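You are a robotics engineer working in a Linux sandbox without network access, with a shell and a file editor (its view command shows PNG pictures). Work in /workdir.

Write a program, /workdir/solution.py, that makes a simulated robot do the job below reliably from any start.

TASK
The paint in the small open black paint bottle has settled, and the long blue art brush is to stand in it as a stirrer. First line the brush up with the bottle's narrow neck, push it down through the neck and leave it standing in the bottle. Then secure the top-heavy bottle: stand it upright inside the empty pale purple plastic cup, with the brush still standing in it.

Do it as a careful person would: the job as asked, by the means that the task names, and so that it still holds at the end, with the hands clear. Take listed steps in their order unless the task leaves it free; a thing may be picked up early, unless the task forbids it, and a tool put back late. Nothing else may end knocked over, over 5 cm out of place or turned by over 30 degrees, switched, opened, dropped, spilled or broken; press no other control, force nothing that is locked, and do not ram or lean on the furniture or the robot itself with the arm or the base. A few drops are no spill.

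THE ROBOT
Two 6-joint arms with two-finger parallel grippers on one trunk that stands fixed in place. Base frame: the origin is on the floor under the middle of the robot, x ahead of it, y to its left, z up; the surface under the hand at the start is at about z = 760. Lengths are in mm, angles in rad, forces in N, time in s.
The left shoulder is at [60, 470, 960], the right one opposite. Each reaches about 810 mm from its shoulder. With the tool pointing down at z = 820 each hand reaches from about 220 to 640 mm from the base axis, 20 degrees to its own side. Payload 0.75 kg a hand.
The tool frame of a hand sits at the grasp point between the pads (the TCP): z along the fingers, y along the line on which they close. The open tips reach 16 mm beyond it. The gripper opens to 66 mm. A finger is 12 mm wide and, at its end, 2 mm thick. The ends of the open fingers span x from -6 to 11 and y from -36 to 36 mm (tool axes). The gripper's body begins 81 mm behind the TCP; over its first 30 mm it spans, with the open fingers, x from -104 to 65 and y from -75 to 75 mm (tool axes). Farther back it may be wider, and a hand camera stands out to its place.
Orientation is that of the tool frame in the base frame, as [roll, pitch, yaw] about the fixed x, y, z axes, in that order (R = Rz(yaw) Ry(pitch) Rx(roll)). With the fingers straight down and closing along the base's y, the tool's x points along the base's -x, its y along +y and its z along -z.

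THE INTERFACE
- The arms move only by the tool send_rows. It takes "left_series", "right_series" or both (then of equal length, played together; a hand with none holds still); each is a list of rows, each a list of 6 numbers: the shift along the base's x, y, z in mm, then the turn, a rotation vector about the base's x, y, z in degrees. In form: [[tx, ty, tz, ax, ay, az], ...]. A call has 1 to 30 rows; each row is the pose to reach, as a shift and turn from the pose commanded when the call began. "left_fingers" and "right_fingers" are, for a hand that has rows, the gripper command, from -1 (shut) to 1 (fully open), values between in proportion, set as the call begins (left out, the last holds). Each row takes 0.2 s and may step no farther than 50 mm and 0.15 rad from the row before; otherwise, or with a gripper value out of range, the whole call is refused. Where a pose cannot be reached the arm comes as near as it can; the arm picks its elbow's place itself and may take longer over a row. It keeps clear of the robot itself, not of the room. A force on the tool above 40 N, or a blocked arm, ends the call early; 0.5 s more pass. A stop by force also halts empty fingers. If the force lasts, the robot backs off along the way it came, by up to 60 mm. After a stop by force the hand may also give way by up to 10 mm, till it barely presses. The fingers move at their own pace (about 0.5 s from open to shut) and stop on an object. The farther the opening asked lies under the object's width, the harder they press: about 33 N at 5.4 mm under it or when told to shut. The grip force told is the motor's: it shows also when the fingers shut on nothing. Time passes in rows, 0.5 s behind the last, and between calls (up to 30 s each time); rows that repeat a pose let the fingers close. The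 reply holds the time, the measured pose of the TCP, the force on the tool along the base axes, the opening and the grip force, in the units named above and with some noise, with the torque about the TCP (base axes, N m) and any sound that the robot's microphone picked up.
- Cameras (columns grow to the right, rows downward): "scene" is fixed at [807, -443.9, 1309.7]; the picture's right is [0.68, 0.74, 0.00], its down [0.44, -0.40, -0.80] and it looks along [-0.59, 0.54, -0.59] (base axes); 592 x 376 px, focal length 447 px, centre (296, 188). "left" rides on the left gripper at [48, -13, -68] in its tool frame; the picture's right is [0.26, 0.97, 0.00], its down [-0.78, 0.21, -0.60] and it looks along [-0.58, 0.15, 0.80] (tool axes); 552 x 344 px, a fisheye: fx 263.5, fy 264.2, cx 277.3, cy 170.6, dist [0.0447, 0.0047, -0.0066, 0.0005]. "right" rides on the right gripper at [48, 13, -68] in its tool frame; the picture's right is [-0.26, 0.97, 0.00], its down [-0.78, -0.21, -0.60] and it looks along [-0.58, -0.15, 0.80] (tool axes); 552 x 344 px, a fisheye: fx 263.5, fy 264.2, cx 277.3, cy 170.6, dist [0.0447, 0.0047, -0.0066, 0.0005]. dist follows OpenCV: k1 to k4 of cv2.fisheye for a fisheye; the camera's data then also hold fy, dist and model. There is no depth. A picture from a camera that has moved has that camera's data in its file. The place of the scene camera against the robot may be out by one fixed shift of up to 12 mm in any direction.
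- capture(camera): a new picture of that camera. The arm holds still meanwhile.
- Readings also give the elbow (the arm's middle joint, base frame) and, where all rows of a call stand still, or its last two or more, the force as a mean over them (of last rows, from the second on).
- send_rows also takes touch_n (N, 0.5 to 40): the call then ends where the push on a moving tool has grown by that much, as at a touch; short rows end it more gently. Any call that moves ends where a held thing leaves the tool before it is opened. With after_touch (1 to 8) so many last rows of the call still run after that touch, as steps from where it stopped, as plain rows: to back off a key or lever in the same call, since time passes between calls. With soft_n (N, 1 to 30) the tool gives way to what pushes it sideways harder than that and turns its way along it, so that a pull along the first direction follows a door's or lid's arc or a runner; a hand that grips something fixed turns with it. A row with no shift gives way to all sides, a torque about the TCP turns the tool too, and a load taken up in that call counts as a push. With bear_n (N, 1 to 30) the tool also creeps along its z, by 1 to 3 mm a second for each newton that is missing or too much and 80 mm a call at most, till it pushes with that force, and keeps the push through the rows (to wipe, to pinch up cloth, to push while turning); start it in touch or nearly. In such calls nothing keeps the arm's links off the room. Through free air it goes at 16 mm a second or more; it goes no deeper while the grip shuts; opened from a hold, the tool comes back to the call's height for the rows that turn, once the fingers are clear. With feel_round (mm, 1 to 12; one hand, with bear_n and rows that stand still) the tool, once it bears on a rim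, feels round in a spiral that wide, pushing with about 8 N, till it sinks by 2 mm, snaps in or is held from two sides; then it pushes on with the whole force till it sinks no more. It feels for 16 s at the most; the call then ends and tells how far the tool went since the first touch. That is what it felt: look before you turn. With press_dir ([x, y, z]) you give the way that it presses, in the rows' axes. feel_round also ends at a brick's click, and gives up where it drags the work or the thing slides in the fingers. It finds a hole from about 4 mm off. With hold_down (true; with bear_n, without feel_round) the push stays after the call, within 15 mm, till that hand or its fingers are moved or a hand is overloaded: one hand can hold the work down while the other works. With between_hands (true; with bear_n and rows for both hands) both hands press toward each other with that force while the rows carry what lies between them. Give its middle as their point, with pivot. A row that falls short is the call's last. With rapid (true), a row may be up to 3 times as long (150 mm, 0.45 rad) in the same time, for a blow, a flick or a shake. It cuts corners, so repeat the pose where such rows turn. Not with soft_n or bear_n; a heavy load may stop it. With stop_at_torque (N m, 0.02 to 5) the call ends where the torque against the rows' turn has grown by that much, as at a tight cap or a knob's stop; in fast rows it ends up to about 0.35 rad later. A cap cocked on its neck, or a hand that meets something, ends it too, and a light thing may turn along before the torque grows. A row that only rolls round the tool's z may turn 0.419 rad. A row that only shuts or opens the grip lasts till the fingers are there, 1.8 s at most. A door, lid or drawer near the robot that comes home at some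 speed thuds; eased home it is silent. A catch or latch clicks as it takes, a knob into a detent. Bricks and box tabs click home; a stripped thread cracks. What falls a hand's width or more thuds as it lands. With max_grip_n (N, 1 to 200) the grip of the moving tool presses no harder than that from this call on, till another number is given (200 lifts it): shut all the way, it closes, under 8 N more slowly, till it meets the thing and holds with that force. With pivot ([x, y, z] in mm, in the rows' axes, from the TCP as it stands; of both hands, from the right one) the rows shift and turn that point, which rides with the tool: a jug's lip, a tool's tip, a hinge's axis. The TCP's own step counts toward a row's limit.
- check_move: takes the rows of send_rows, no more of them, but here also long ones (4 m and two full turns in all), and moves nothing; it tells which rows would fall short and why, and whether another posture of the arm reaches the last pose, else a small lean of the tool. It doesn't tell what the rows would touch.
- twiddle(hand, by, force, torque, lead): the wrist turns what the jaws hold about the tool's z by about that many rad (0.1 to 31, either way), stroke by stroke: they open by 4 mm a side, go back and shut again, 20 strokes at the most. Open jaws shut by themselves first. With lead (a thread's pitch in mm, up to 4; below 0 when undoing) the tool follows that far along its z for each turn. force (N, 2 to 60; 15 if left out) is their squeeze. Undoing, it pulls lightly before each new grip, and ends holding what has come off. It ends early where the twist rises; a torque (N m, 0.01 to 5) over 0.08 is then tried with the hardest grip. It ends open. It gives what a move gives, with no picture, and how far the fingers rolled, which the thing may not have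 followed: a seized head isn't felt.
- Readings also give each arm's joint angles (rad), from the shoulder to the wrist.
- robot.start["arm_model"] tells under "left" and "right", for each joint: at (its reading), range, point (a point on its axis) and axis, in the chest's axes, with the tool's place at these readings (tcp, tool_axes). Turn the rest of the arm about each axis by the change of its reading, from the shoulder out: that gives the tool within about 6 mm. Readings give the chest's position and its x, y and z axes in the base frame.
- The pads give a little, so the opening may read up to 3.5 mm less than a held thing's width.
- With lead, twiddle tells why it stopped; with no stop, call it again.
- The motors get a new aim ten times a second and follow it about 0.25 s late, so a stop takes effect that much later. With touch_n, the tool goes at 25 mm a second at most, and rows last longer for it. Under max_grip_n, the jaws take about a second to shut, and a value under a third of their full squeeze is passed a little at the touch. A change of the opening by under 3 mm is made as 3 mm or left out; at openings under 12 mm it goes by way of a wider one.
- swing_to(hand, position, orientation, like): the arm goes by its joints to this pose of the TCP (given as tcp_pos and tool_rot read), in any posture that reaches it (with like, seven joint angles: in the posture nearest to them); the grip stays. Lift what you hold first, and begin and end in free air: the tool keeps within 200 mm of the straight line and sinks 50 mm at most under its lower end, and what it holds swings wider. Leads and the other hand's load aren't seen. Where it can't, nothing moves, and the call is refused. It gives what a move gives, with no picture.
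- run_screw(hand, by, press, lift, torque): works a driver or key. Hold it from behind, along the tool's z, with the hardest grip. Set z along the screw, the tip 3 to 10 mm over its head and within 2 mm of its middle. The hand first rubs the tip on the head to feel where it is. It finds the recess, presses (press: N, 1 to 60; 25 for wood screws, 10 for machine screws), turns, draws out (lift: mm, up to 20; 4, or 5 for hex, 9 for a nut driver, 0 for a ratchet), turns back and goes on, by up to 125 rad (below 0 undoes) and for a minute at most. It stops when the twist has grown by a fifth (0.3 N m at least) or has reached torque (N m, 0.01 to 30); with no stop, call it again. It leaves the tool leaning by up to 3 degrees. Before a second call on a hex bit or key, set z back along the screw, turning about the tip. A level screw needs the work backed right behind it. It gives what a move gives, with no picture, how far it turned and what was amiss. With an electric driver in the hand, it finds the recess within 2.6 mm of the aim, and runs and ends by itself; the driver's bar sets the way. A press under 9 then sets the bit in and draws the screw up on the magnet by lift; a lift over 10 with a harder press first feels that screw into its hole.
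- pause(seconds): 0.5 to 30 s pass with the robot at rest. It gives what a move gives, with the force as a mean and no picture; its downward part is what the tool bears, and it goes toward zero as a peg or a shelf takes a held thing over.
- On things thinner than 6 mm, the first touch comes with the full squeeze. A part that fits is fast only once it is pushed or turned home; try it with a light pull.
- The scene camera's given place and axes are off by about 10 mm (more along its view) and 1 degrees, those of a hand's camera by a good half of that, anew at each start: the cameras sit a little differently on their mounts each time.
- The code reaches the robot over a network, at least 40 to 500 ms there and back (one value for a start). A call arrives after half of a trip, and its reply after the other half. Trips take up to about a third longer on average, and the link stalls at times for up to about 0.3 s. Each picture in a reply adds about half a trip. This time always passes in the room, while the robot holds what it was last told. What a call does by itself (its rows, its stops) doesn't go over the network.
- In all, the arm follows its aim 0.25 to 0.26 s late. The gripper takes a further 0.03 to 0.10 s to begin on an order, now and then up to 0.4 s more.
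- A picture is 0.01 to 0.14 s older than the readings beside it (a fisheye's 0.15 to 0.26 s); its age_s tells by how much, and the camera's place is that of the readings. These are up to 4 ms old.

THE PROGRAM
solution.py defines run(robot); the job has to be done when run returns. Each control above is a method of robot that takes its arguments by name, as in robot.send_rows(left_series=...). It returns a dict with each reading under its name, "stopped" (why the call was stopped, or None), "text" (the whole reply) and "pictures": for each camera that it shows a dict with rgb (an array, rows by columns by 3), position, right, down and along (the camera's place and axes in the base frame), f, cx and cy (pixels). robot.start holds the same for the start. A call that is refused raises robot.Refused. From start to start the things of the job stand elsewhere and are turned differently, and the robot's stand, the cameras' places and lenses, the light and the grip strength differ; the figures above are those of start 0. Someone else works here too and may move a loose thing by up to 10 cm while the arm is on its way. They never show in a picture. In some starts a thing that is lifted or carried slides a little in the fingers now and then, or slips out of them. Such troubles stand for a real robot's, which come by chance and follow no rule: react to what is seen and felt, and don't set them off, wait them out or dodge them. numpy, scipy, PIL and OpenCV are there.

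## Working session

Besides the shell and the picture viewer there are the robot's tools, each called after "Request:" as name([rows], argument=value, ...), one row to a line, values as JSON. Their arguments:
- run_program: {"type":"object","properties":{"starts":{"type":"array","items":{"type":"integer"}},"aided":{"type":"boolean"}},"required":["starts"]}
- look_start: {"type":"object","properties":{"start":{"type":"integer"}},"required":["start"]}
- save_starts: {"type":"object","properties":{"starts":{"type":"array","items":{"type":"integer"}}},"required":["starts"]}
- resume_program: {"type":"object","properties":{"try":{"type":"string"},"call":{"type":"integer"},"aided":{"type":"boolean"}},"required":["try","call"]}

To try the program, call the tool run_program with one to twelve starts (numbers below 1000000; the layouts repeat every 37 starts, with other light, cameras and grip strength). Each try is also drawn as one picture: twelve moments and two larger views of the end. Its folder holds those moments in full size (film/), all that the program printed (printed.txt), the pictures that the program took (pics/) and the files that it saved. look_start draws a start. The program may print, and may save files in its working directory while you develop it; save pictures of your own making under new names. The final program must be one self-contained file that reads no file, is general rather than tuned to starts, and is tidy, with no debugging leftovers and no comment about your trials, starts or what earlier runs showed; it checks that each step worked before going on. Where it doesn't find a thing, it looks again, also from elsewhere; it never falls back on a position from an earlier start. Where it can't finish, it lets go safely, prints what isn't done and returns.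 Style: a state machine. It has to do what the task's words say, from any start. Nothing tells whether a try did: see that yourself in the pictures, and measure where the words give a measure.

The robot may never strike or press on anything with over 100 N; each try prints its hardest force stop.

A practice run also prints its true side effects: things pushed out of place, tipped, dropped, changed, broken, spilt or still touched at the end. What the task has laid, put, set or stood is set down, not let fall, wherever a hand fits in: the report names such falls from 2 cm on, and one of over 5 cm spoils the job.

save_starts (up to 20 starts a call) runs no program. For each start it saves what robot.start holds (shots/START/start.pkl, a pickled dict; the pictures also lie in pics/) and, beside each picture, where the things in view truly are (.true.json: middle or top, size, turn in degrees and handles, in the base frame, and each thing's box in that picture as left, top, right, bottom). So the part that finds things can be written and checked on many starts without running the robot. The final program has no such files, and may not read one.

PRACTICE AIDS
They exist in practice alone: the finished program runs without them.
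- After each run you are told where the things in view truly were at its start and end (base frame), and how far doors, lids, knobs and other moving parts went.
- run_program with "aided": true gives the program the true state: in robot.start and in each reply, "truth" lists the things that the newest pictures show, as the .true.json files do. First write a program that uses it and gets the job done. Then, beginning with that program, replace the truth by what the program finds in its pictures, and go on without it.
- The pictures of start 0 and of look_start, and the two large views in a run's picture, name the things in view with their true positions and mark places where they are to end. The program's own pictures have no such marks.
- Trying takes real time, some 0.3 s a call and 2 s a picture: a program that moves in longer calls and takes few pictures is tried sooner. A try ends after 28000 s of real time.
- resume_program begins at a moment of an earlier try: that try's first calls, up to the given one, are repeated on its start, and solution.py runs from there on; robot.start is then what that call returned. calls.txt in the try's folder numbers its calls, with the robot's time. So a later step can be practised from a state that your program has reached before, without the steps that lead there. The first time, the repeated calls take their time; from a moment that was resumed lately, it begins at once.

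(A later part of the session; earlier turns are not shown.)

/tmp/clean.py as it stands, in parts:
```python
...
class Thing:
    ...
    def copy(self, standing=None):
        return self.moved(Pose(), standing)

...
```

Request:
run_program(starts=[1023,1024,1025,1026,1027,1028,1029,1030,1031,1032,1033,1034])

```text
start 1023: the program ran to its end; ended at 262 s after 188 calls; force stops 0; side effects: none; picture: runs/041_start1023/film.png
truly, at the start (base frame, mm): art brush middle [461.0, -197.0, 765.0], turned -89.0 degrees; paint black top [438.0, 165.0, 764.0], turned 123.0 degrees; black paint bottle middle [438.0, 165.0, 808.0], turned 123.0 degrees; lilac cup top [346.0, -123.0, 764.0], turned -59.0 degrees; marker pen cap middle [342.0, 338.0, 877.0], turned 90.0 degrees; marker pen cap middle [327.0, 352.0, 877.0], turned 90.0 degrees; marker pen middle [342.0, 338.0, 827.0], turned 90.0 degrees; plastic cup middle [346.0, -123.0, 797.0], turned -59.0 degrees; marker pen middle [327.0, 352.0, 827.0], turned 90.0 degrees; pen pot middle [350.0, 360.0, 809.0], turned 90.0 degrees; lid middle [520.0, 140.0, 768.0], turned 90.0 degrees; ball of twine middle [480.0, 350.0, 795.0], turned 90.0 degrees; black lacing cord middle [560.0, -105.0, 761.0]; punch lever middle [593.0, -270.0, 826.0], turned to -0.0 degrees (shut 0.0, open 24.0); slop tub middle [370.0, 500.0, 817.0], turned 90.0 degrees; mask cut-out middle [595.0, -5.0, 761.0], turned -180.0 degrees
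truly, at the end (base frame, mm): art brush middle [347.0, -125.0, 881.0], turned 30.0 degrees; paint black top [349.0, -123.0, 768.0], turned 64.0 degrees; black paint bottle middle [349.0, -123.0, 812.0], turned 64.0 degrees; lilac cup top [346.0, -123.0, 764.0], turned -59.0 degrees; marker pen cap middle [327.0, 352.0, 877.0], turned 90.0 degrees; marker pen cap middle [342.0, 338.0, 877.0], turned 90.0 degrees; marker pen middle [327.0, 352.0, 827.0], turned 90.0 degrees; marker pen middle [342.0, 338.0, 827.0], turned 90.0 degrees; slop tub middle [370.0, 500.0, 817.0], turned 90.0 degrees; pen pot middle [350.0, 360.0, 809.0], turned 90.0 degrees; ball of twine middle [480.0, 350.0, 795.0], turned 90.0 degrees; lid middle [600.0, 470.0, 852.0], turned 90.0 degrees; lid middle [600.0, 540.0, 852.0], turned 90.0 degrees; grey paint bottle middle [600.0, 470.0, 808.0], turned 90.0 degrees; punch lever middle [593.0, -270.0, 826.0], turned to -0.0 degrees (shut 0.0, open 24.0); white paint bottle middle [600.0, 540.0, 808.0], turned 90.0 degrees
truly, parts that move: punch lever turns from 0 (shut) to 24 (open) degrees: -0 at the start, -0 to -0 on the way, -0 at the end; punch pin slides from 0 (shut) to 6 (open) mm: -0 at the start, -0 to -0 on the way, -0 at the end
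The brush stands in the bottle, and the bottle stands in the cup.

start 1024: the program ran to its end; ended at 244 s after 185 calls; force stops 0; side effects: none; picture: runs/041_start1024/film.png
truly, at the start (base frame, mm): art brush middle [457.0, -134.0, 765.0], turned -91.0 degrees; paint black top [453.0, 60.0, 764.0], turned 43.0 degrees; black paint bottle middle [453.0, 60.0, 808.0], turned 43.0 degrees; lilac cup top [298.0, 3.0, 764.0], turned 108.0 degrees; marker pen cap middle [342.0, 288.0, 877.0], turned 90.0 degrees; marker pen cap middle [327.0, 302.0, 877.0], turned 90.0 degrees; marker pen middle [342.0, 288.0, 827.0], turned 90.0 degrees; marker pen middle [327.0, 302.0, 827.0], turned 90.0 degrees; lid middle [520.0, 90.0, 768.0], turned 90.0 degrees; plastic cup middle [298.0, 3.0, 797.0], turned 108.0 degrees; pen pot middle [350.0, 310.0, 809.0], turned 90.0 degrees; ball of twine middle [480.0, 300.0, 795.0], turned 90.0 degrees; blank tag middle [660.0, 195.0, 761.0], turned 90.0 degrees; mask cut-out middle [595.0, -55.0, 761.0], turned -180.0 degrees; slop tub middle [370.0, 450.0, 817.0], turned 90.0 degrees; black lacing cord middle [560.0, -155.0, 761.0]
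truly, at the end (base frame, mm): art brush middle [295.0, 6.0, 881.0], turned -152.0 degrees; paint black top [295.0, 5.0, 768.0], turned 76.0 degrees; black paint bottle middle [295.0, 5.0, 812.0], turned 76.0 degrees; lilac cup top [298.0, 3.0, 764.0], turned 108.0 degrees; marker pen cap middle [327.0, 302.0, 877.0], turned 90.0 degrees; marker pen cap middle [342.0, 288.0, 877.0], turned 90.0 degrees; slop tub middle [370.0, 450.0, 817.0], turned 90.0 degrees; marker pen middle [327.0, 302.0, 827.0], turned 90.0 degrees; marker pen middle [342.0, 288.0, 827.0], turned 90.0 degrees; pen pot middle [350.0, 310.0, 809.0], turned 90.0 degrees; ball of twine middle [480.0, 300.0, 795.0], turned 90.0 degrees; lid middle [600.0, 420.0, 852.0], turned 90.0 degrees; lid middle [600.0, 490.0, 852.0], turned 90.0 degrees; punch lever middle [593.0, -320.0, 826.0], turned to -0.0 degrees (shut 0.0, open 24.0); grey paint bottle middle [600.0, 420.0, 808.0], turned 90.0 degrees; white paint bottle middle [600.0, 490.0, 808.0], turned 90.0 degrees
truly, parts that move: punch lever turns from 0 (shut) to 24 (open) degrees: -0 at the start, -0 to -0 on the way, -0 at the end; punch pin slides from 0 (shut) to 6 (open) mm: -0 at the start, -0 to -0 on the way, -0 at the end
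The brush stands in the bottle, and the bottle stands in the cup.

start 1025: the program ran to its end; ended at 278 s after 168 calls; force stops 0; side effects: none; picture: runs/041_start1025/film.png
truly, at the start (base frame, mm): art brush middle [459.0, -184.0, 765.0], turned 131.0 degrees; paint black top [465.0, 144.0, 764.0], turned 34.0 degrees; black paint bottle middle [465.0, 144.0, 808.0], turned 34.0 degrees; lilac cup top [353.0, 97.0, 764.0], turned 34.0 degrees; marker pen cap middle [342.0, 288.0, 877.0], turned 90.0 degrees; marker pen cap middle [327.0, 302.0, 877.0], turned 90.0 degrees; marker pen middle [342.0, 288.0, 827.0], turned 90.0 degrees; marker pen middle [327.0, 302.0, 827.0], turned 90.0 degrees; pen pot middle [350.0, 310.0, 809.0], turned 90.0 degrees; blank tag middle [635.0, -800.0, 761.0], turned 90.0 degrees; plastic cup middle [353.0, 97.0, 797.0], turned 34.0 degrees; ball of twine middle [480.0, 300.0, 795.0], turned 90.0 degrees; binder clip handle middle [658.0, -887.0, 775.0], turned to -0.0 degrees (shut 0.0, open 32.0); sponge middle [600.0, -950.0, 776.0]; binder clip middle [660.0, -890.0, 768.0], turned 120.0 degrees; masking tape middle [490.0, -1010.0, 773.0], turned 90.0 degrees
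truly, at the end (base frame, mm): art brush middle [351.0, 98.0, 881.0], turned 15.0 degrees; paint black top [354.0, 99.0, 768.0], turned 36.0 degrees; black paint bottle middle [354.0, 99.0, 812.0], turned 36.0 degrees; lilac cup top [353.0, 97.0, 764.0], turned 34.0 degrees; marker pen cap middle [327.0, 302.0, 877.0], turned 90.0 degrees; marker pen cap middle [342.0, 288.0, 877.0], turned 90.0 degrees; slop tub middle [370.0, 450.0, 817.0], turned 90.0 degrees; marker pen middle [327.0, 302.0, 827.0], turned 90.0 degrees; marker pen middle [342.0, 288.0, 827.0], turned 90.0 degrees; pen pot middle [350.0, 310.0, 809.0], turned 90.0 degrees; ball of twine middle [480.0, 300.0, 795.0], turned 90.0 degrees; lid middle [600.0, 420.0, 852.0], turned 90.0 degrees; lid middle [600.0, 490.0, 852.0], turned 90.0 degrees; punch lever middle [593.0, -320.0, 826.0], turned to -0.0 degrees (shut 0.0, open 24.0); grey paint bottle middle [600.0, 420.0, 808.0], turned 90.0 degrees; white paint bottle middle [600.0, 490.0, 808.0], turned 90.0 degrees
truly, parts that move: binder clip handle turns from 0 (shut) to 32 (open) degrees: -0 at the start, -0 to -0 on the way, -0 at the end; punch lever turns from 0 (shut) to 24 (open) degrees: -0 at the start, -0 to -0 on the way, -0 at the end
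The brush stands in the bottle, and the bottle stands in the cup.

start 1026: the program ran to its end; ended at 290 s after 190 calls; force stops 0; side effects: none; picture: runs/041_start1026/film.png
truly, at the start (base frame, mm): art brush middle [371.0, -16.0, 765.0], turned 147.0 degrees; paint black top [431.0, 156.0, 764.0], turned -112.0 degrees; black paint bottle middle [431.0, 156.0, 808.0], turned -112.0 degrees; lilac cup top [375.0, -147.0, 764.0], turned 41.0 degrees; marker pen cap middle [342.0, 338.0, 877.0], turned 90.0 degrees; marker pen cap middle [327.0, 352.0, 877.0], turned 90.0 degrees; plastic cup middle [375.0, -147.0, 797.0], turned 41.0 degrees; marker pen middle [342.0, 338.0, 827.0], turned 90.0 degrees; marker pen middle [327.0, 352.0, 827.0], turned 90.0 degrees; pen pot middle [350.0, 360.0, 809.0], turned 90.0 degrees; ball of twine middle [480.0, 350.0, 795.0], turned 90.0 degrees; lid middle [520.0, 140.0, 768.0], turned 90.0 degrees; black lacing cord middle [560.0, -105.0, 761.0]; slop tub middle [370.0, 500.0, 817.0], turned 90.0 degrees; punch lever middle [593.0, -270.0, 826.0], turned to -0.0 degrees (shut 0.0, open 24.0); mask cut-out middle [595.0, -5.0, 761.0], turned -180.0 degrees
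truly, at the end (base frame, mm): art brush middle [374.0, -150.0, 881.0], turned 39.0 degrees; paint black top [376.0, -148.0, 768.0], turned -172.0 degrees; black paint bottle middle [376.0, -148.0, 812.0], turned -172.0 degrees; lilac cup top [375.0, -147.0, 764.0], turned 41.0 degrees; marker pen cap middle [327.0, 352.0, 877.0], turned 90.0 degrees; marker pen cap middle [342.0, 338.0, 877.0], turned 90.0 degrees; pen pot middle [350.0, 360.0, 809.0], turned 90.0 degrees; ball of twine middle [480.0, 350.0, 795.0], turned 90.0 degrees; lid middle [600.0, 470.0, 852.0], turned 90.0 degrees; lid middle [600.0, 540.0, 852.0], turned 90.0 degrees; plastic cup middle [375.0, -147.0, 797.0], turned 41.0 degrees; grey paint bottle middle [600.0, 470.0, 808.0], turned 90.0 degrees; punch lever middle [593.0, -270.0, 826.0], turned to -0.0 degrees (shut 0.0, open 24.0); white paint bottle middle [600.0, 540.0, 808.0], turned 90.0 degrees
truly, parts that move: punch lever turns from 0 (shut) to 24 (open) degrees: -0 at the start, -0 to -0 on the way, -0 at the end; punch pin slides from 0 (shut) to 6 (open) mm: -0 at the start, -0 to -0 on the way, -0 at the end
The brush stands in the bottle, and the bottle stands in the cup.

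start 1027: the program ran to its end; ended at 326 s after 236 calls; force stops 0; side effects: none; picture: runs/041_start1027/film.png
truly, at the start (base frame, mm): art brush middle [402.0, -94.0, 765.0], turned 10.0 degrees; paint black top [473.0, 36.0, 764.0], turned -174.0 degrees; black paint bottle middle [473.0, 36.0, 808.0], turned -174.0 degrees; lilac cup top [385.0, 71.0, 764.0], turned -77.0 degrees; marker pen cap middle [342.0, 338.0, 877.0], turned 90.0 degrees; marker pen cap middle [327.0, 352.0, 877.0], turned 90.0 degrees; plastic cup middle [385.0, 71.0, 797.0], turned -77.0 degrees; marker pen middle [342.0, 338.0, 827.0], turned 90.0 degrees; marker pen middle [327.0, 352.0, 827.0], turned 90.0 degrees; pen pot middle [350.0, 360.0, 809.0], turned 90.0 degrees; black lacing cord middle [560.0, -105.0, 761.0]; punch lever middle [593.0, -270.0, 826.0], turned to -0.0 degrees (shut 0.0, open 24.0); lid middle [520.0, 140.0, 768.0], turned 90.0 degrees; ball of twine middle [480.0, 350.0, 795.0], turned 90.0 degrees; awl middle [618.0, -142.0, 767.0], turned -93.0 degrees; mask cut-out middle [595.0, -5.0, 761.0], turned -180.0 degrees
truly, at the end (base frame, mm): art brush middle [384.0, 77.0, 879.0], turned -80.0 degrees; paint black top [385.0, 73.0, 768.0], turned -168.0 degrees; black paint bottle middle [385.0, 73.0, 812.0], turned -168.0 degrees; lilac cup top [385.0, 72.0, 764.0], turned -77.0 degrees; marker pen cap middle [327.0, 352.0, 877.0], turned 90.0 degrees; marker pen cap middle [342.0, 338.0, 877.0], turned 90.0 degrees; marker pen middle [327.0, 352.0, 827.0], turned 90.0 degrees; marker pen middle [342.0, 338.0, 827.0], turned 90.0 degrees; slop tub middle [370.0, 500.0, 817.0], turned 90.0 degrees; pen pot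 middle [350.0, 360.0, 809.0], turned 90.0 degrees; ball of twine middle [480.0, 350.0, 795.0], turned 90.0 degrees; grey paint bottle middle [600.0, 470.0, 808.0], turned 90.0 degrees; punch lever middle [593.0, -270.0, 826.0], turned to -0.0 degrees (shut 0.0, open 24.0)
truly, parts that move: punch lever turns from 0 (shut) to 24 (open) degrees: -0 at the start, -0 to -0 on the way, -0 at the end; punch pin slides from 0 (shut) to 6 (open) mm: -0 at the start, -0 to -0 on the way, -0 at the end
pick_brush: the brush is not where it was expected
The brush stands in the bottle, and the bottle stands in the cup.

start 1028: the program ran to its end; ended at 280 s after 171 calls; force stops 0; side effects: none; picture: runs/041_start1028/film.png
truly, at the start (base frame, mm): art brush middle [343.0, -61.0, 765.0], turned 119.0 degrees; paint black top [477.0, 41.0, 764.0], turned 57.0 degrees; black paint bottle middle [477.0, 41.0, 808.0], turned 57.0 degrees; lilac cup top [395.0, 141.0, 764.0], turned -100.0 degrees; plastic cup middle [395.0, 141.0, 797.0], turned -100.0 degrees; punch lever middle [593.0, -170.0, 826.0], turned to -0.0 degrees (shut 0.0, open 24.0); marker pen cap middle [342.0, 438.0, 877.0], turned 90.0 degrees; marker pen cap middle [327.0, 452.0, 877.0], turned 90.0 degrees; lid middle [520.0, 240.0, 768.0], turned 90.0 degrees; black lacing cord middle [560.0, -5.0, 761.0]; marker pen middle [342.0, 438.0, 827.0], turned 90.0 degrees; marker pen middle [327.0, 452.0, 827.0], turned 90.0 degrees; lever punch middle [602.0, -170.0, 782.0], turned 90.0 degrees; awl middle [618.0, -42.0, 767.0], turned -93.0 degrees; pen pot middle [350.0, 460.0, 809.0], turned 90.0 degrees; mask cut-out middle [595.0, 95.0, 761.0], turned -180.0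 degrees
truly, at the end (base frame, mm): art brush middle [393.0, 139.0, 880.0], turned 96.0 degrees; paint black top [393.0, 142.0, 768.0], turned 68.0 degrees; black paint bottle middle [393.0, 142.0, 812.0], turned 68.0 degrees; lilac cup top [395.0, 141.0, 764.0], turned -100.0 degrees; plastic cup middle [395.0, 141.0, 797.0], turned -100.0 degrees
truly, parts that move: punch lever turns from 0 (shut) to 24 (open) degrees: -0 at the start, -0 to -0 on the way, -0 at the end
The brush stands in the bottle, and the bottle stands in the cup.

start 1029: the program ran to its end; ended at 359 s after 228 calls; force stops 0; side effects: none; picture: runs/041_start1029/film.png
truly, at the start (base frame, mm): art brush middle [460.0, -212.0, 765.0], turned -32.0 degrees; paint black top [448.0, 68.0, 764.0], turned 106.0 degrees; black paint bottle middle [448.0, 68.0, 808.0], turned 106.0 degrees; lilac cup top [402.0, -13.0, 764.0], turned -139.0 degrees; marker pen cap middle [392.0, 238.0, 877.0], turned 90.0 degrees; marker pen cap middle [377.0, 252.0, 877.0], turned 90.0 degrees; marker pen middle [392.0, 238.0, 827.0], turned 90.0 degrees; marker pen middle [377.0, 252.0, 827.0], turned 90.0 degrees; plastic cup middle [402.0, -13.0, 797.0], turned -139.0 degrees; pen pot middle [400.0, 260.0, 809.0], turned 90.0 degrees; black lacing cord middle [610.0, -205.0, 761.0]; ball of twine middle [530.0, 250.0, 795.0], turned 90.0 degrees; mask cut-out middle [645.0, -105.0, 761.0], turned -180.0 degrees; lid middle [570.0, 40.0, 768.0], turned 90.0 degrees; punch lever middle [643.0, -370.0, 826.0], turned to -0.0 degrees (shut 0.0, open 24.0); slop tub middle [420.0, 400.0, 817.0], turned 90.0 degrees
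truly, at the end (base frame, mm): art brush middle [401.0, -13.0, 881.0], turned -18.0 degrees; paint black top [404.0, -14.0, 768.0], turned 66.0 degrees; black paint bottle middle [404.0, -14.0, 812.0], turned 66.0 degrees; lilac cup top [402.0, -13.0, 764.0], turned -139.0 degrees; marker pen cap middle [377.0, 252.0, 877.0], turned 90.0 degrees; marker pen cap middle [392.0, 238.0, 877.0], turned 90.0 degrees; marker pen middle [377.0, 252.0, 827.0], turned 90.0 degrees; marker pen middle [392.0, 238.0, 827.0], turned 90.0 degrees; pen pot middle [400.0, 260.0, 809.0], turned 90.0 degrees; ball of twine middle [530.0, 250.0, 795.0], turned 90.0 degrees; lid middle [650.0, 440.0, 852.0], turned 90.0 degrees; lid middle [650.0, 370.0, 852.0], turned 90.0 degrees
truly, parts that move: punch lever turns from 0 (shut) to 24 (open) degrees: -0 at the start, -0 to -0 on the way, -0 at the end; punch pin slides from 0 (shut) to 6 (open) mm: -0 at the start, -0 to -0 on the way, -0 at the end
pick_brush: the brush is not where it was expected
The brush stands in the bottle, and the bottle stands in the cup.

start 1030: the program ran to its end; ended at 292 s after 187 calls; force stops 0; side effects: none; picture: runs/041_start1030/film.png
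truly, at the start (base frame, mm): art brush middle [494.0, -135.0, 765.0], turned -88.0 degrees; paint black top [416.0, -20.0, 764.0], turned 157.0 degrees; black paint bottle middle [416.0, -20.0, 808.0], turned 157.0 degrees; lilac cup top [353.0, -153.0, 764.0], turned -47.0 degrees; marker pen cap middle [392.0, 238.0, 877.0], turned 90.0 degrees; marker pen cap middle [377.0, 252.0, 877.0], turned 90.0 degrees; plastic cup middle [353.0, -153.0, 797.0], turned -47.0 degrees; marker pen middle [392.0, 238.0, 827.0], turned 90.0 degrees; marker pen middle [377.0, 252.0, 827.0], turned 90.0 degrees; pen pot middle [400.0, 260.0, 809.0], turned 90.0 degrees; ball of twine middle [530.0, 250.0, 795.0], turned 90.0 degrees; lid middle [570.0, 40.0, 768.0], turned 90.0 degrees; black lacing cord middle [610.0, -204.0, 761.0]; slop tub middle [420.0, 400.0, 817.0], turned 90.0 degrees
truly, at the end (base frame, mm): art brush middle [351.0, -150.0, 880.0], turned -18.0 degrees; paint black top [353.0, -151.0, 768.0], turned 158.0 degrees; black paint bottle middle [353.0, -151.0, 812.0], turned 158.0 degrees; lilac cup top [353.0, -153.0, 764.0], turned -47.0 degrees; marker pen cap middle [377.0, 252.0, 877.0], turned 90.0 degrees; marker pen cap middle [392.0, 238.0, 877.0], turned 90.0 degrees; marker pen middle [377.0, 252.0, 827.0], turned 90.0 degrees; marker pen middle [392.0, 238.0, 827.0], turned 90.0 degrees; pen pot middle [400.0, 260.0, 809.0], turned 90.0 degrees; plastic cup middle [353.0, -153.0, 797.0], turned -47.0 degrees; ball of twine middle [530.0, 250.0, 795.0], turned 90.0 degrees; lid middle [650.0, 440.0, 852.0], turned 90.0 degrees; lid middle [650.0, 370.0, 852.0], turned 90.0 degrees
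truly, parts that move: punch lever turns from 0 (shut) to 24 (open) degrees: -0 at the start, -0 to -0 on the way, -0 at the end
The brush stands in the bottle, and the bottle stands in the cup.

start 1031: the program ran to its end; ended at 353 s after 229 calls; force stops 0; side effects: none; picture: runs/041_start1031/film.png
truly, at the start (base frame, mm): art brush middle [440.0, -51.0, 765.0], turned 156.0 degrees; paint black top [496.0, 56.0, 764.0], turned 119.0 degrees; black paint bottle middle [496.0, 56.0, 808.0], turned 119.0 degrees; lilac cup top [398.0, 73.0, 764.0], turned -12.0 degrees; marker pen cap middle [392.0, 388.0, 877.0], turned 90.0 degrees; marker pen cap middle [377.0, 402.0, 877.0], turned 90.0 degrees; marker pen middle [392.0, 388.0, 827.0], turned 90.0 degrees; marker pen middle [377.0, 402.0, 827.0], turned 90.0 degrees; pen pot middle [400.0, 410.0, 809.0], turned 90.0 degrees; ball of twine middle [530.0, 400.0, 795.0], turned 90.0 degrees; plastic cup middle [398.0, 73.0, 797.0], turned -12.0 degrees; lid middle [570.0, 190.0, 768.0], turned 90.0 degrees; slop tub middle [420.0, 550.0, 817.0], turned 90.0 degrees; lid middle [650.0, 520.0, 852.0], turned 90.0 degrees; black lacing cord middle [610.0, -54.0, 761.0]; punch lever middle [643.0, -220.0, 826.0], turned to -0.0 degrees (shut 0.0, open 24.0)
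truly, at the end (base frame, mm): art brush middle [399.0, 70.0, 881.0], turned 98.0 degrees; paint black top [398.0, 72.0, 768.0], turned 85.0 degrees; black paint bottle middle [398.0, 72.0, 812.0], turned 85.0 degrees; lilac cup top [398.0, 73.0, 764.0], turned -12.0 degrees
truly, parts that move: punch lever turns from 0 (shut) to 24 (open) degrees: -0 at the start, -0 to -0 on the way, -0 at the end; punch pin slides from 0 (shut) to 6 (open) mm: -0 at the start, -0 to -0 on the way, -0 at the end
pick_brush: the brush is not where it was expected
The brush stands in the bottle, and the bottle stands in the cup.

start 1032: the program ran to its end; ended at 219 s after 168 calls; force stops 0; side effects: none; picture: runs/041_start1032/film.png
truly, at the start (base frame, mm): art brush middle [485.0, -235.0, 765.0], turned 90.0 degrees; paint black top [475.0, 121.0, 764.0], turned 163.0 degrees; black paint bottle middle [475.0, 121.0, 808.0], turned 163.0 degrees; lilac cup top [457.0, 43.0, 764.0], turned -76.0 degrees; marker pen cap middle [442.0, 338.0, 877.0], turned 90.0 degrees; marker pen cap middle [427.0, 352.0, 877.0], turned 90.0 degrees; marker pen middle [442.0, 338.0, 827.0], turned 90.0 degrees; marker pen middle [427.0, 352.0, 827.0], turned 90.0 degrees; pen pot middle [450.0, 360.0, 809.0], turned 90.0 degrees; ball of twine middle [580.0, 350.0, 795.0], turned 90.0 degrees; plastic cup middle [457.0, 43.0, 797.0], turned -76.0 degrees; slop tub middle [470.0, 500.0, 817.0], turned 90.0 degrees; lid middle [700.0, 470.0, 852.0], turned 90.0 degrees; grey paint bottle middle [700.0, 470.0, 808.0], turned 90.0 degrees; blank tag middle [760.0, 245.0, 761.0], turned 90.0 degrees; mask cut-out middle [695.0, -5.0, 761.0], turned -180.0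 degrees
truly, at the end (base frame, mm): art brush middle [454.0, 41.0, 881.0], turned 27.0 degrees; paint black top [456.0, 43.0, 768.0], turned 164.0 degrees; black paint bottle middle [456.0, 43.0, 812.0], turned 164.0 degrees; lilac cup top [457.0, 43.0, 764.0], turned -77.0 degrees; marker pen cap middle [427.0, 352.0, 877.0], turned 90.0 degrees; marker pen cap middle [442.0, 338.0, 877.0], turned 90.0 degrees; marker pen middle [442.0, 338.0, 827.0], turned 90.0 degrees; pen pot middle [450.0, 360.0, 809.0], turned 90.0 degrees; slop tub middle [470.0, 500.0, 817.0], turned 90.0 degrees; ball of twine middle [580.0, 350.0, 795.0], turned 90.0 degrees
truly, parts that move: punch lever turns from 0 (shut) to 24 (open) degrees: -0 at the start, -0 to -0 on the way, -0 at the end; punch pin slides from 0 (shut) to 6 (open) mm: -0 at the start, -0 to -0 on the way, -0 at the end
The brush stands in the bottle, and the bottle stands in the cup.

start 1033: the program ran to its end; ended at 260 s after 180 calls; force stops 0; side effects: none; picture: runs/041_start1033/film.png
truly, at the start (base frame, mm): art brush middle [342.0, -113.0, 765.0], turned -55.0 degrees; paint black top [494.0, 36.0, 764.0], turned -55.0 degrees; black paint bottle middle [494.0, 36.0, 808.0], turned -55.0 degrees; lilac cup top [378.0, 129.0, 764.0], turned 102.0 degrees; plastic cup middle [378.0, 129.0, 797.0], turned 102.0 degrees; marker pen cap middle [342.0, 438.0, 877.0], turned 90.0 degrees; lid middle [520.0, 240.0, 768.0], turned 90.0 degrees; marker pen cap middle [327.0, 452.0, 877.0], turned 90.0 degrees; marker pen middle [342.0, 438.0, 827.0], turned 90.0 degrees; marker pen middle [327.0, 452.0, 827.0], turned 90.0 degrees; mask cut-out middle [595.0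, 95.0, 761.0], turned -180.0 degrees; black lacing cord middle [560.0, -5.0, 761.0]; pen pot middle [350.0, 460.0, 809.0], turned 90.0 degrees; punch lever middle [593.0, -170.0, 826.0], turned to -0.0 degrees (shut 0.0, open 24.0); ball of twine middle [480.0, 450.0, 795.0], turned 90.0 degrees; awl middle [618.0, -42.0, 767.0], turned -93.0 degrees
truly, at the end (base frame, mm): art brush middle [378.0, 127.0, 881.0], turned 77.0 degrees; paint black top [379.0, 130.0, 768.0], turned -47.0 degrees; black paint bottle middle [379.0, 130.0, 812.0], turned -47.0 degrees; lilac cup top [378.0, 129.0, 764.0], turned 102.0 degrees; marker pen cap middle [327.0, 452.0, 877.0], turned 90.0 degrees; marker pen middle [342.0, 438.0, 827.0], turned 90.0 degrees; pen pot middle [350.0, 460.0, 809.0], turned 90.0 degrees; slop tub middle [370.0, 600.0, 817.0], turned 90.0 degrees; ball of twine middle [480.0, 450.0, 795.0], turned 90.0 degrees; lid middle [600.0, 570.0, 852.0], turned 90.0 degrees; lid middle [600.0, 640.0, 852.0], turned 90.0 degrees
truly, parts that move: punch lever turns from 0 (shut) to 24 (open) degrees: -0 at the start, -0 to -0 on the way, -0 at the end
The brush stands in the bottle, and the bottle stands in the cup.

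start 1034: the program ran to its end; ended at 244 s after 181 calls; force stops 0; side effects: none; picture: runs/041_start1034/film.png
truly, at the start (base frame, mm): art brush middle [478.0, -163.0, 765.0], turned -66.0 degrees; paint black top [426.0, 94.0, 764.0], turned -176.0 degrees; black paint bottle middle [426.0, 94.0, 808.0], turned -176.0 degrees; lilac cup top [298.0, 20.0, 764.0], turned 164.0 degrees; marker pen cap middle [342.0, 288.0, 877.0], turned 90.0 degrees; marker pen cap middle [327.0, 302.0, 877.0], turned 90.0 degrees; marker pen middle [342.0, 288.0, 827.0], turned 90.0 degrees; marker pen middle [327.0, 302.0, 827.0], turned 90.0 degrees; pen pot middle [350.0, 310.0, 809.0], turned 90.0 degrees; ball of twine middle [480.0, 300.0, 795.0], turned 90.0 degrees; plastic cup middle [298.0, 20.0, 797.0], turned 164.0 degrees; lid middle [520.0, 90.0, 768.0], turned 90.0 degrees; slop tub middle [370.0, 450.0, 817.0], turned 90.0 degrees; lid middle [600.0, 420.0, 852.0], turned 90.0 degrees; blank tag middle [660.0, 195.0, 761.0], turned 90.0 degrees; grey paint bottle middle [600.0, 420.0, 808.0], turned 90.0 degrees
truly, at the end (base frame, mm): art brush middle [296.0, 22.0, 881.0], turned -31.0 degrees; paint black top [297.0, 21.0, 768.0], turned -155.0 degrees; black paint bottle middle [297.0, 21.0, 812.0], turned -155.0 degrees; lilac cup top [298.0, 20.0, 764.0], turned 164.0 degrees; marker pen cap middle [327.0, 302.0, 877.0], turned 90.0 degrees; marker pen cap middle [342.0, 288.0, 877.0], turned 90.0 degrees; slop tub middle [370.0, 450.0, 817.0], turned 90.0 degrees; marker pen middle [327.0, 302.0, 827.0], turned 90.0 degrees; marker pen middle [342.0, 288.0, 827.0], turned 90.0 degrees; pen pot middle [350.0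, 310.0, 809.0], turned 90.0 degrees; ball of twine middle [480.0, 300.0, 795.0], turned 90.0 degrees; lid middle [600.0, 420.0, 852.0], turned 90.0 degrees; lid middle [600.0, 490.0, 852.0], turned 90.0 degrees; punch lever middle [593.0, -320.0, 826.0], turned to -0.0 degrees (shut 0.0, open 24.0); grey paint bottle middle [600.0, 420.0, 808.0], turned 90.0 degrees; white paint bottle middle [600.0, 490.0, 808.0], turned 90.0 degrees
truly, parts that move: punch lever turns from 0 (shut) to 24 (open) degrees: -0 at the start, -0 to -0 on the way, -0 at the end
The brush stands in the bottle, and the bottle stands in the cup.
```

View /workdir/runs/041_start1027/film.png

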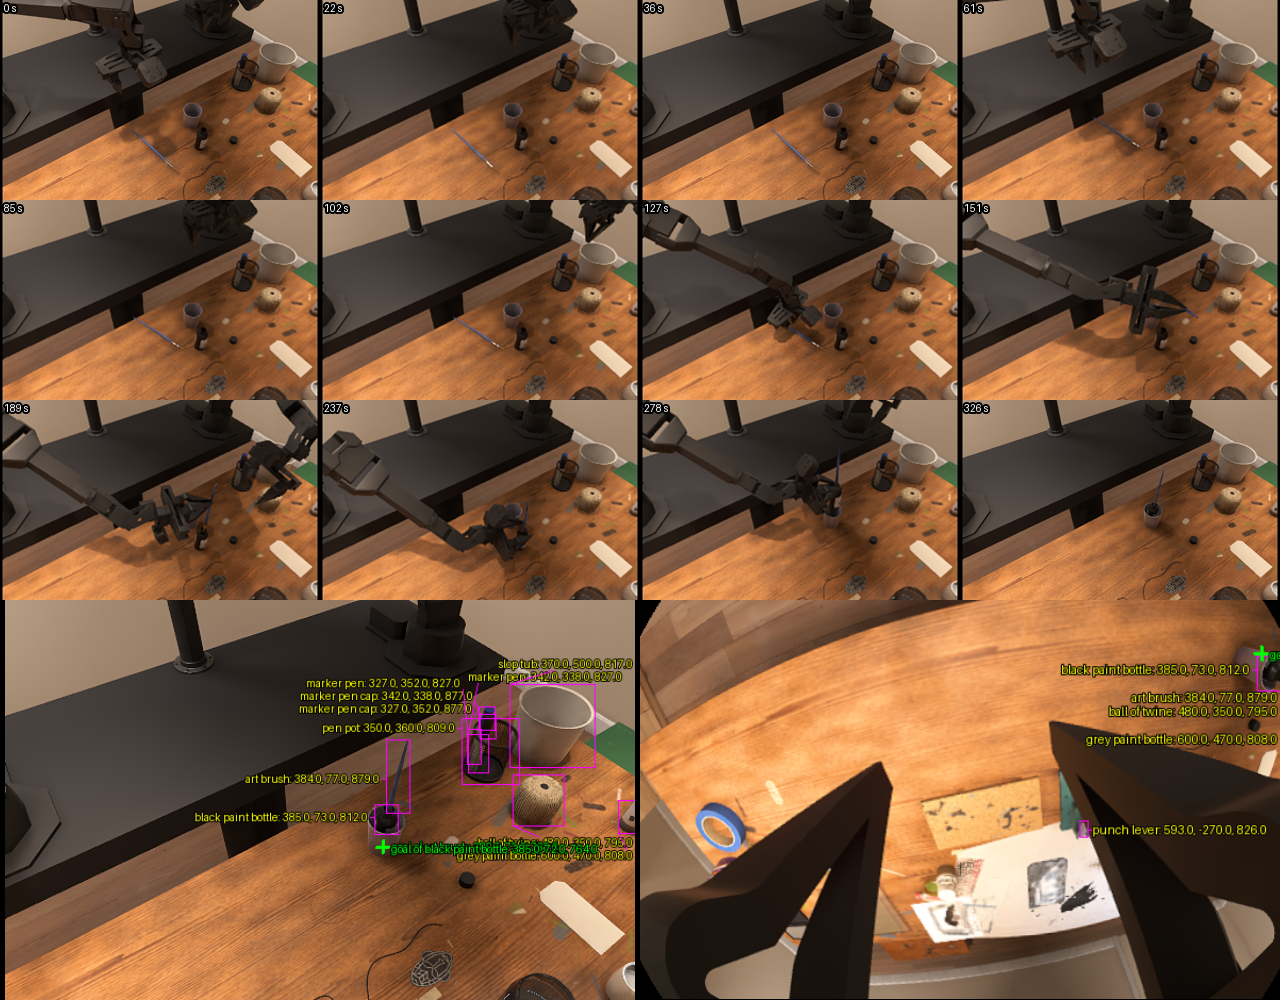

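```bash
cd /workdir && cp solution.py bak/solution_041.py && cp -r src bak/src_041 && ls runs/041_start1027/film && python -c "
import cv2; print(cv2.imread('runs/041_start1027/film.png').shape)
import glob
for f in sorted(glob.glob('runs/041_start1027/film/*')): print(f, cv2.imread(f).shape)"
```

```text
00_0s.png
01_22s.png
02_36s.png
03_61s.png
04_85s.png
05_102s.png
06_127s.png
07_151s.png
08_189s.png
09_237s.png
10_278s.png
11_326s.png
(1000, 1280, 3)
runs/041_start1027/film/00_0s.png (400, 640, 3)
runs/041_start1027/film/01_22s.png (400, 640, 3)
runs/041_start1027/film/02_36s.png (400, 640, 3)
runs/041_start1027/film/03_61s.png (400, 640, 3)
runs/041_start1027/film/04_85s.png (400, 640, 3)
runs/041_start1027/film/05_102s.png (400, 640, 3)
runs/041_start1027/film/06_127s.png (400, 640, 3)
runs/041_start1027/film/07_151s.png (400, 640, 3)
runs/041_start1027/film/08_189s.png (400, 640, 3)
runs/041_start1027/film/09_237s.png (400, 640, 3)
runs/041_start1027/film/10_278s.png (400, 640, 3)
runs/041_start1027/film/11_326s.png (400, 640, 3)
```

```bash
cd /workdir && cat > dev/ends.py <<'EOF'
import cv2,glob,sys,numpy as np
ims=[]
for d in sorted(glob.glob(f'/workdir/runs/{sys.argv[1]}_*')):
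    im=cv2.imread(sorted(glob.glob(d+'/film/*'))[-1])[70:330,220:540].copy()
    im=(255*(im/255.)**0.75).astype(np.uint8)
    cv2.putText(im,d.split('start')[1],(4,16),0,0.55,(0,255,255),2); ims.append(im)
while len(ims)%4: ims.append(ims[0]*0)
cv2.imwrite('/workdir/dev/g.png',np.vstack([np.hstack(ims[i:i+4]) for i in range(0,len(ims),4)]))
EOF
python dev/ends.py 041
```

```text
(no output)
```

View /workdir/dev/g.png

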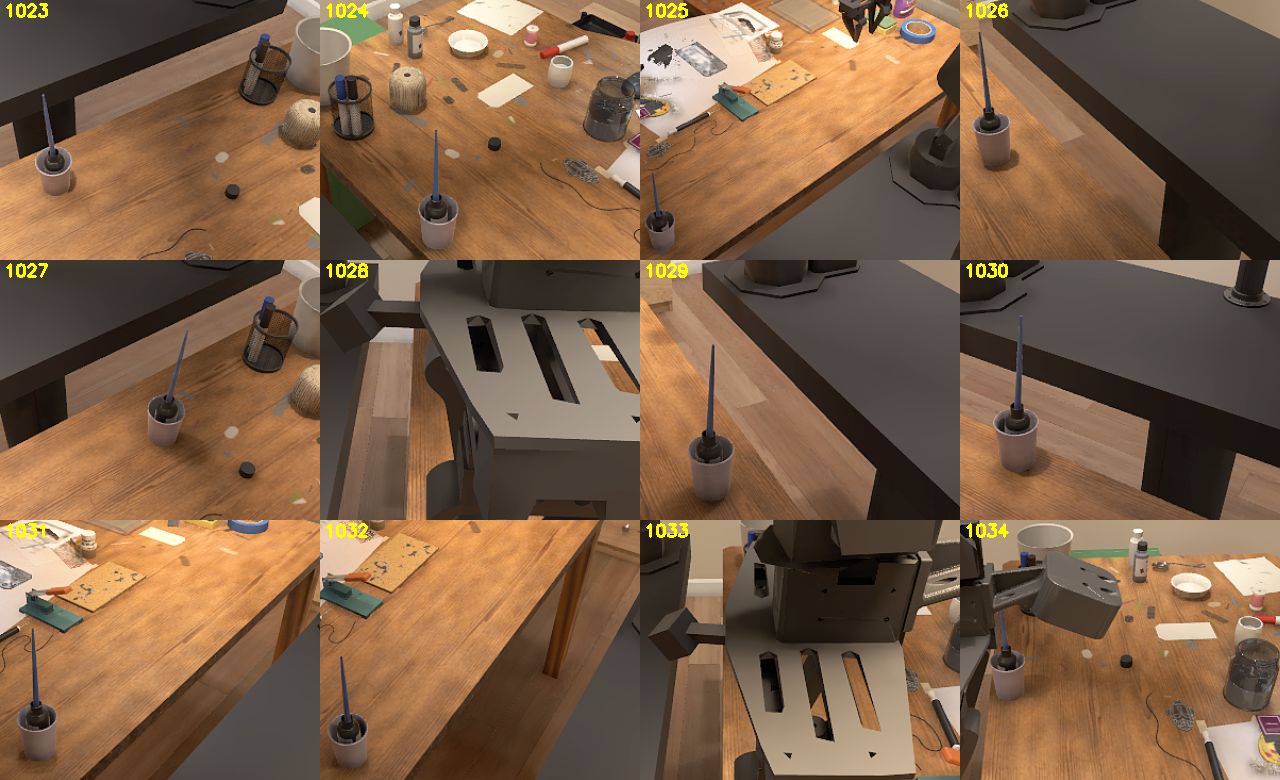

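```bash
cd /workdir && cat > dev/last.py <<'EOF'
import cv2,glob,sys,numpy as np
ims=[]
for n in sys.argv[2:]:
    d=glob.glob(f'/workdir/runs/{sys.argv[1]}_start{n}')[0]
    f=sorted(glob.glob(d+'/pics/*.png'),key=lambda x:int(x.split('/')[-1].split('_')[0]))[-1]
    im=(255*(cv2.imread(f)/255.)**0.7).astype(np.uint8); cv2.putText(im,n,(4,16),0,0.55,(0,255,255),2); ims.append(im)
cv2.imwrite('/workdir/dev/g.png',np.hstack(ims))
EOF
python dev/last.py 041 1028 1033
```

```text
(no output)
```

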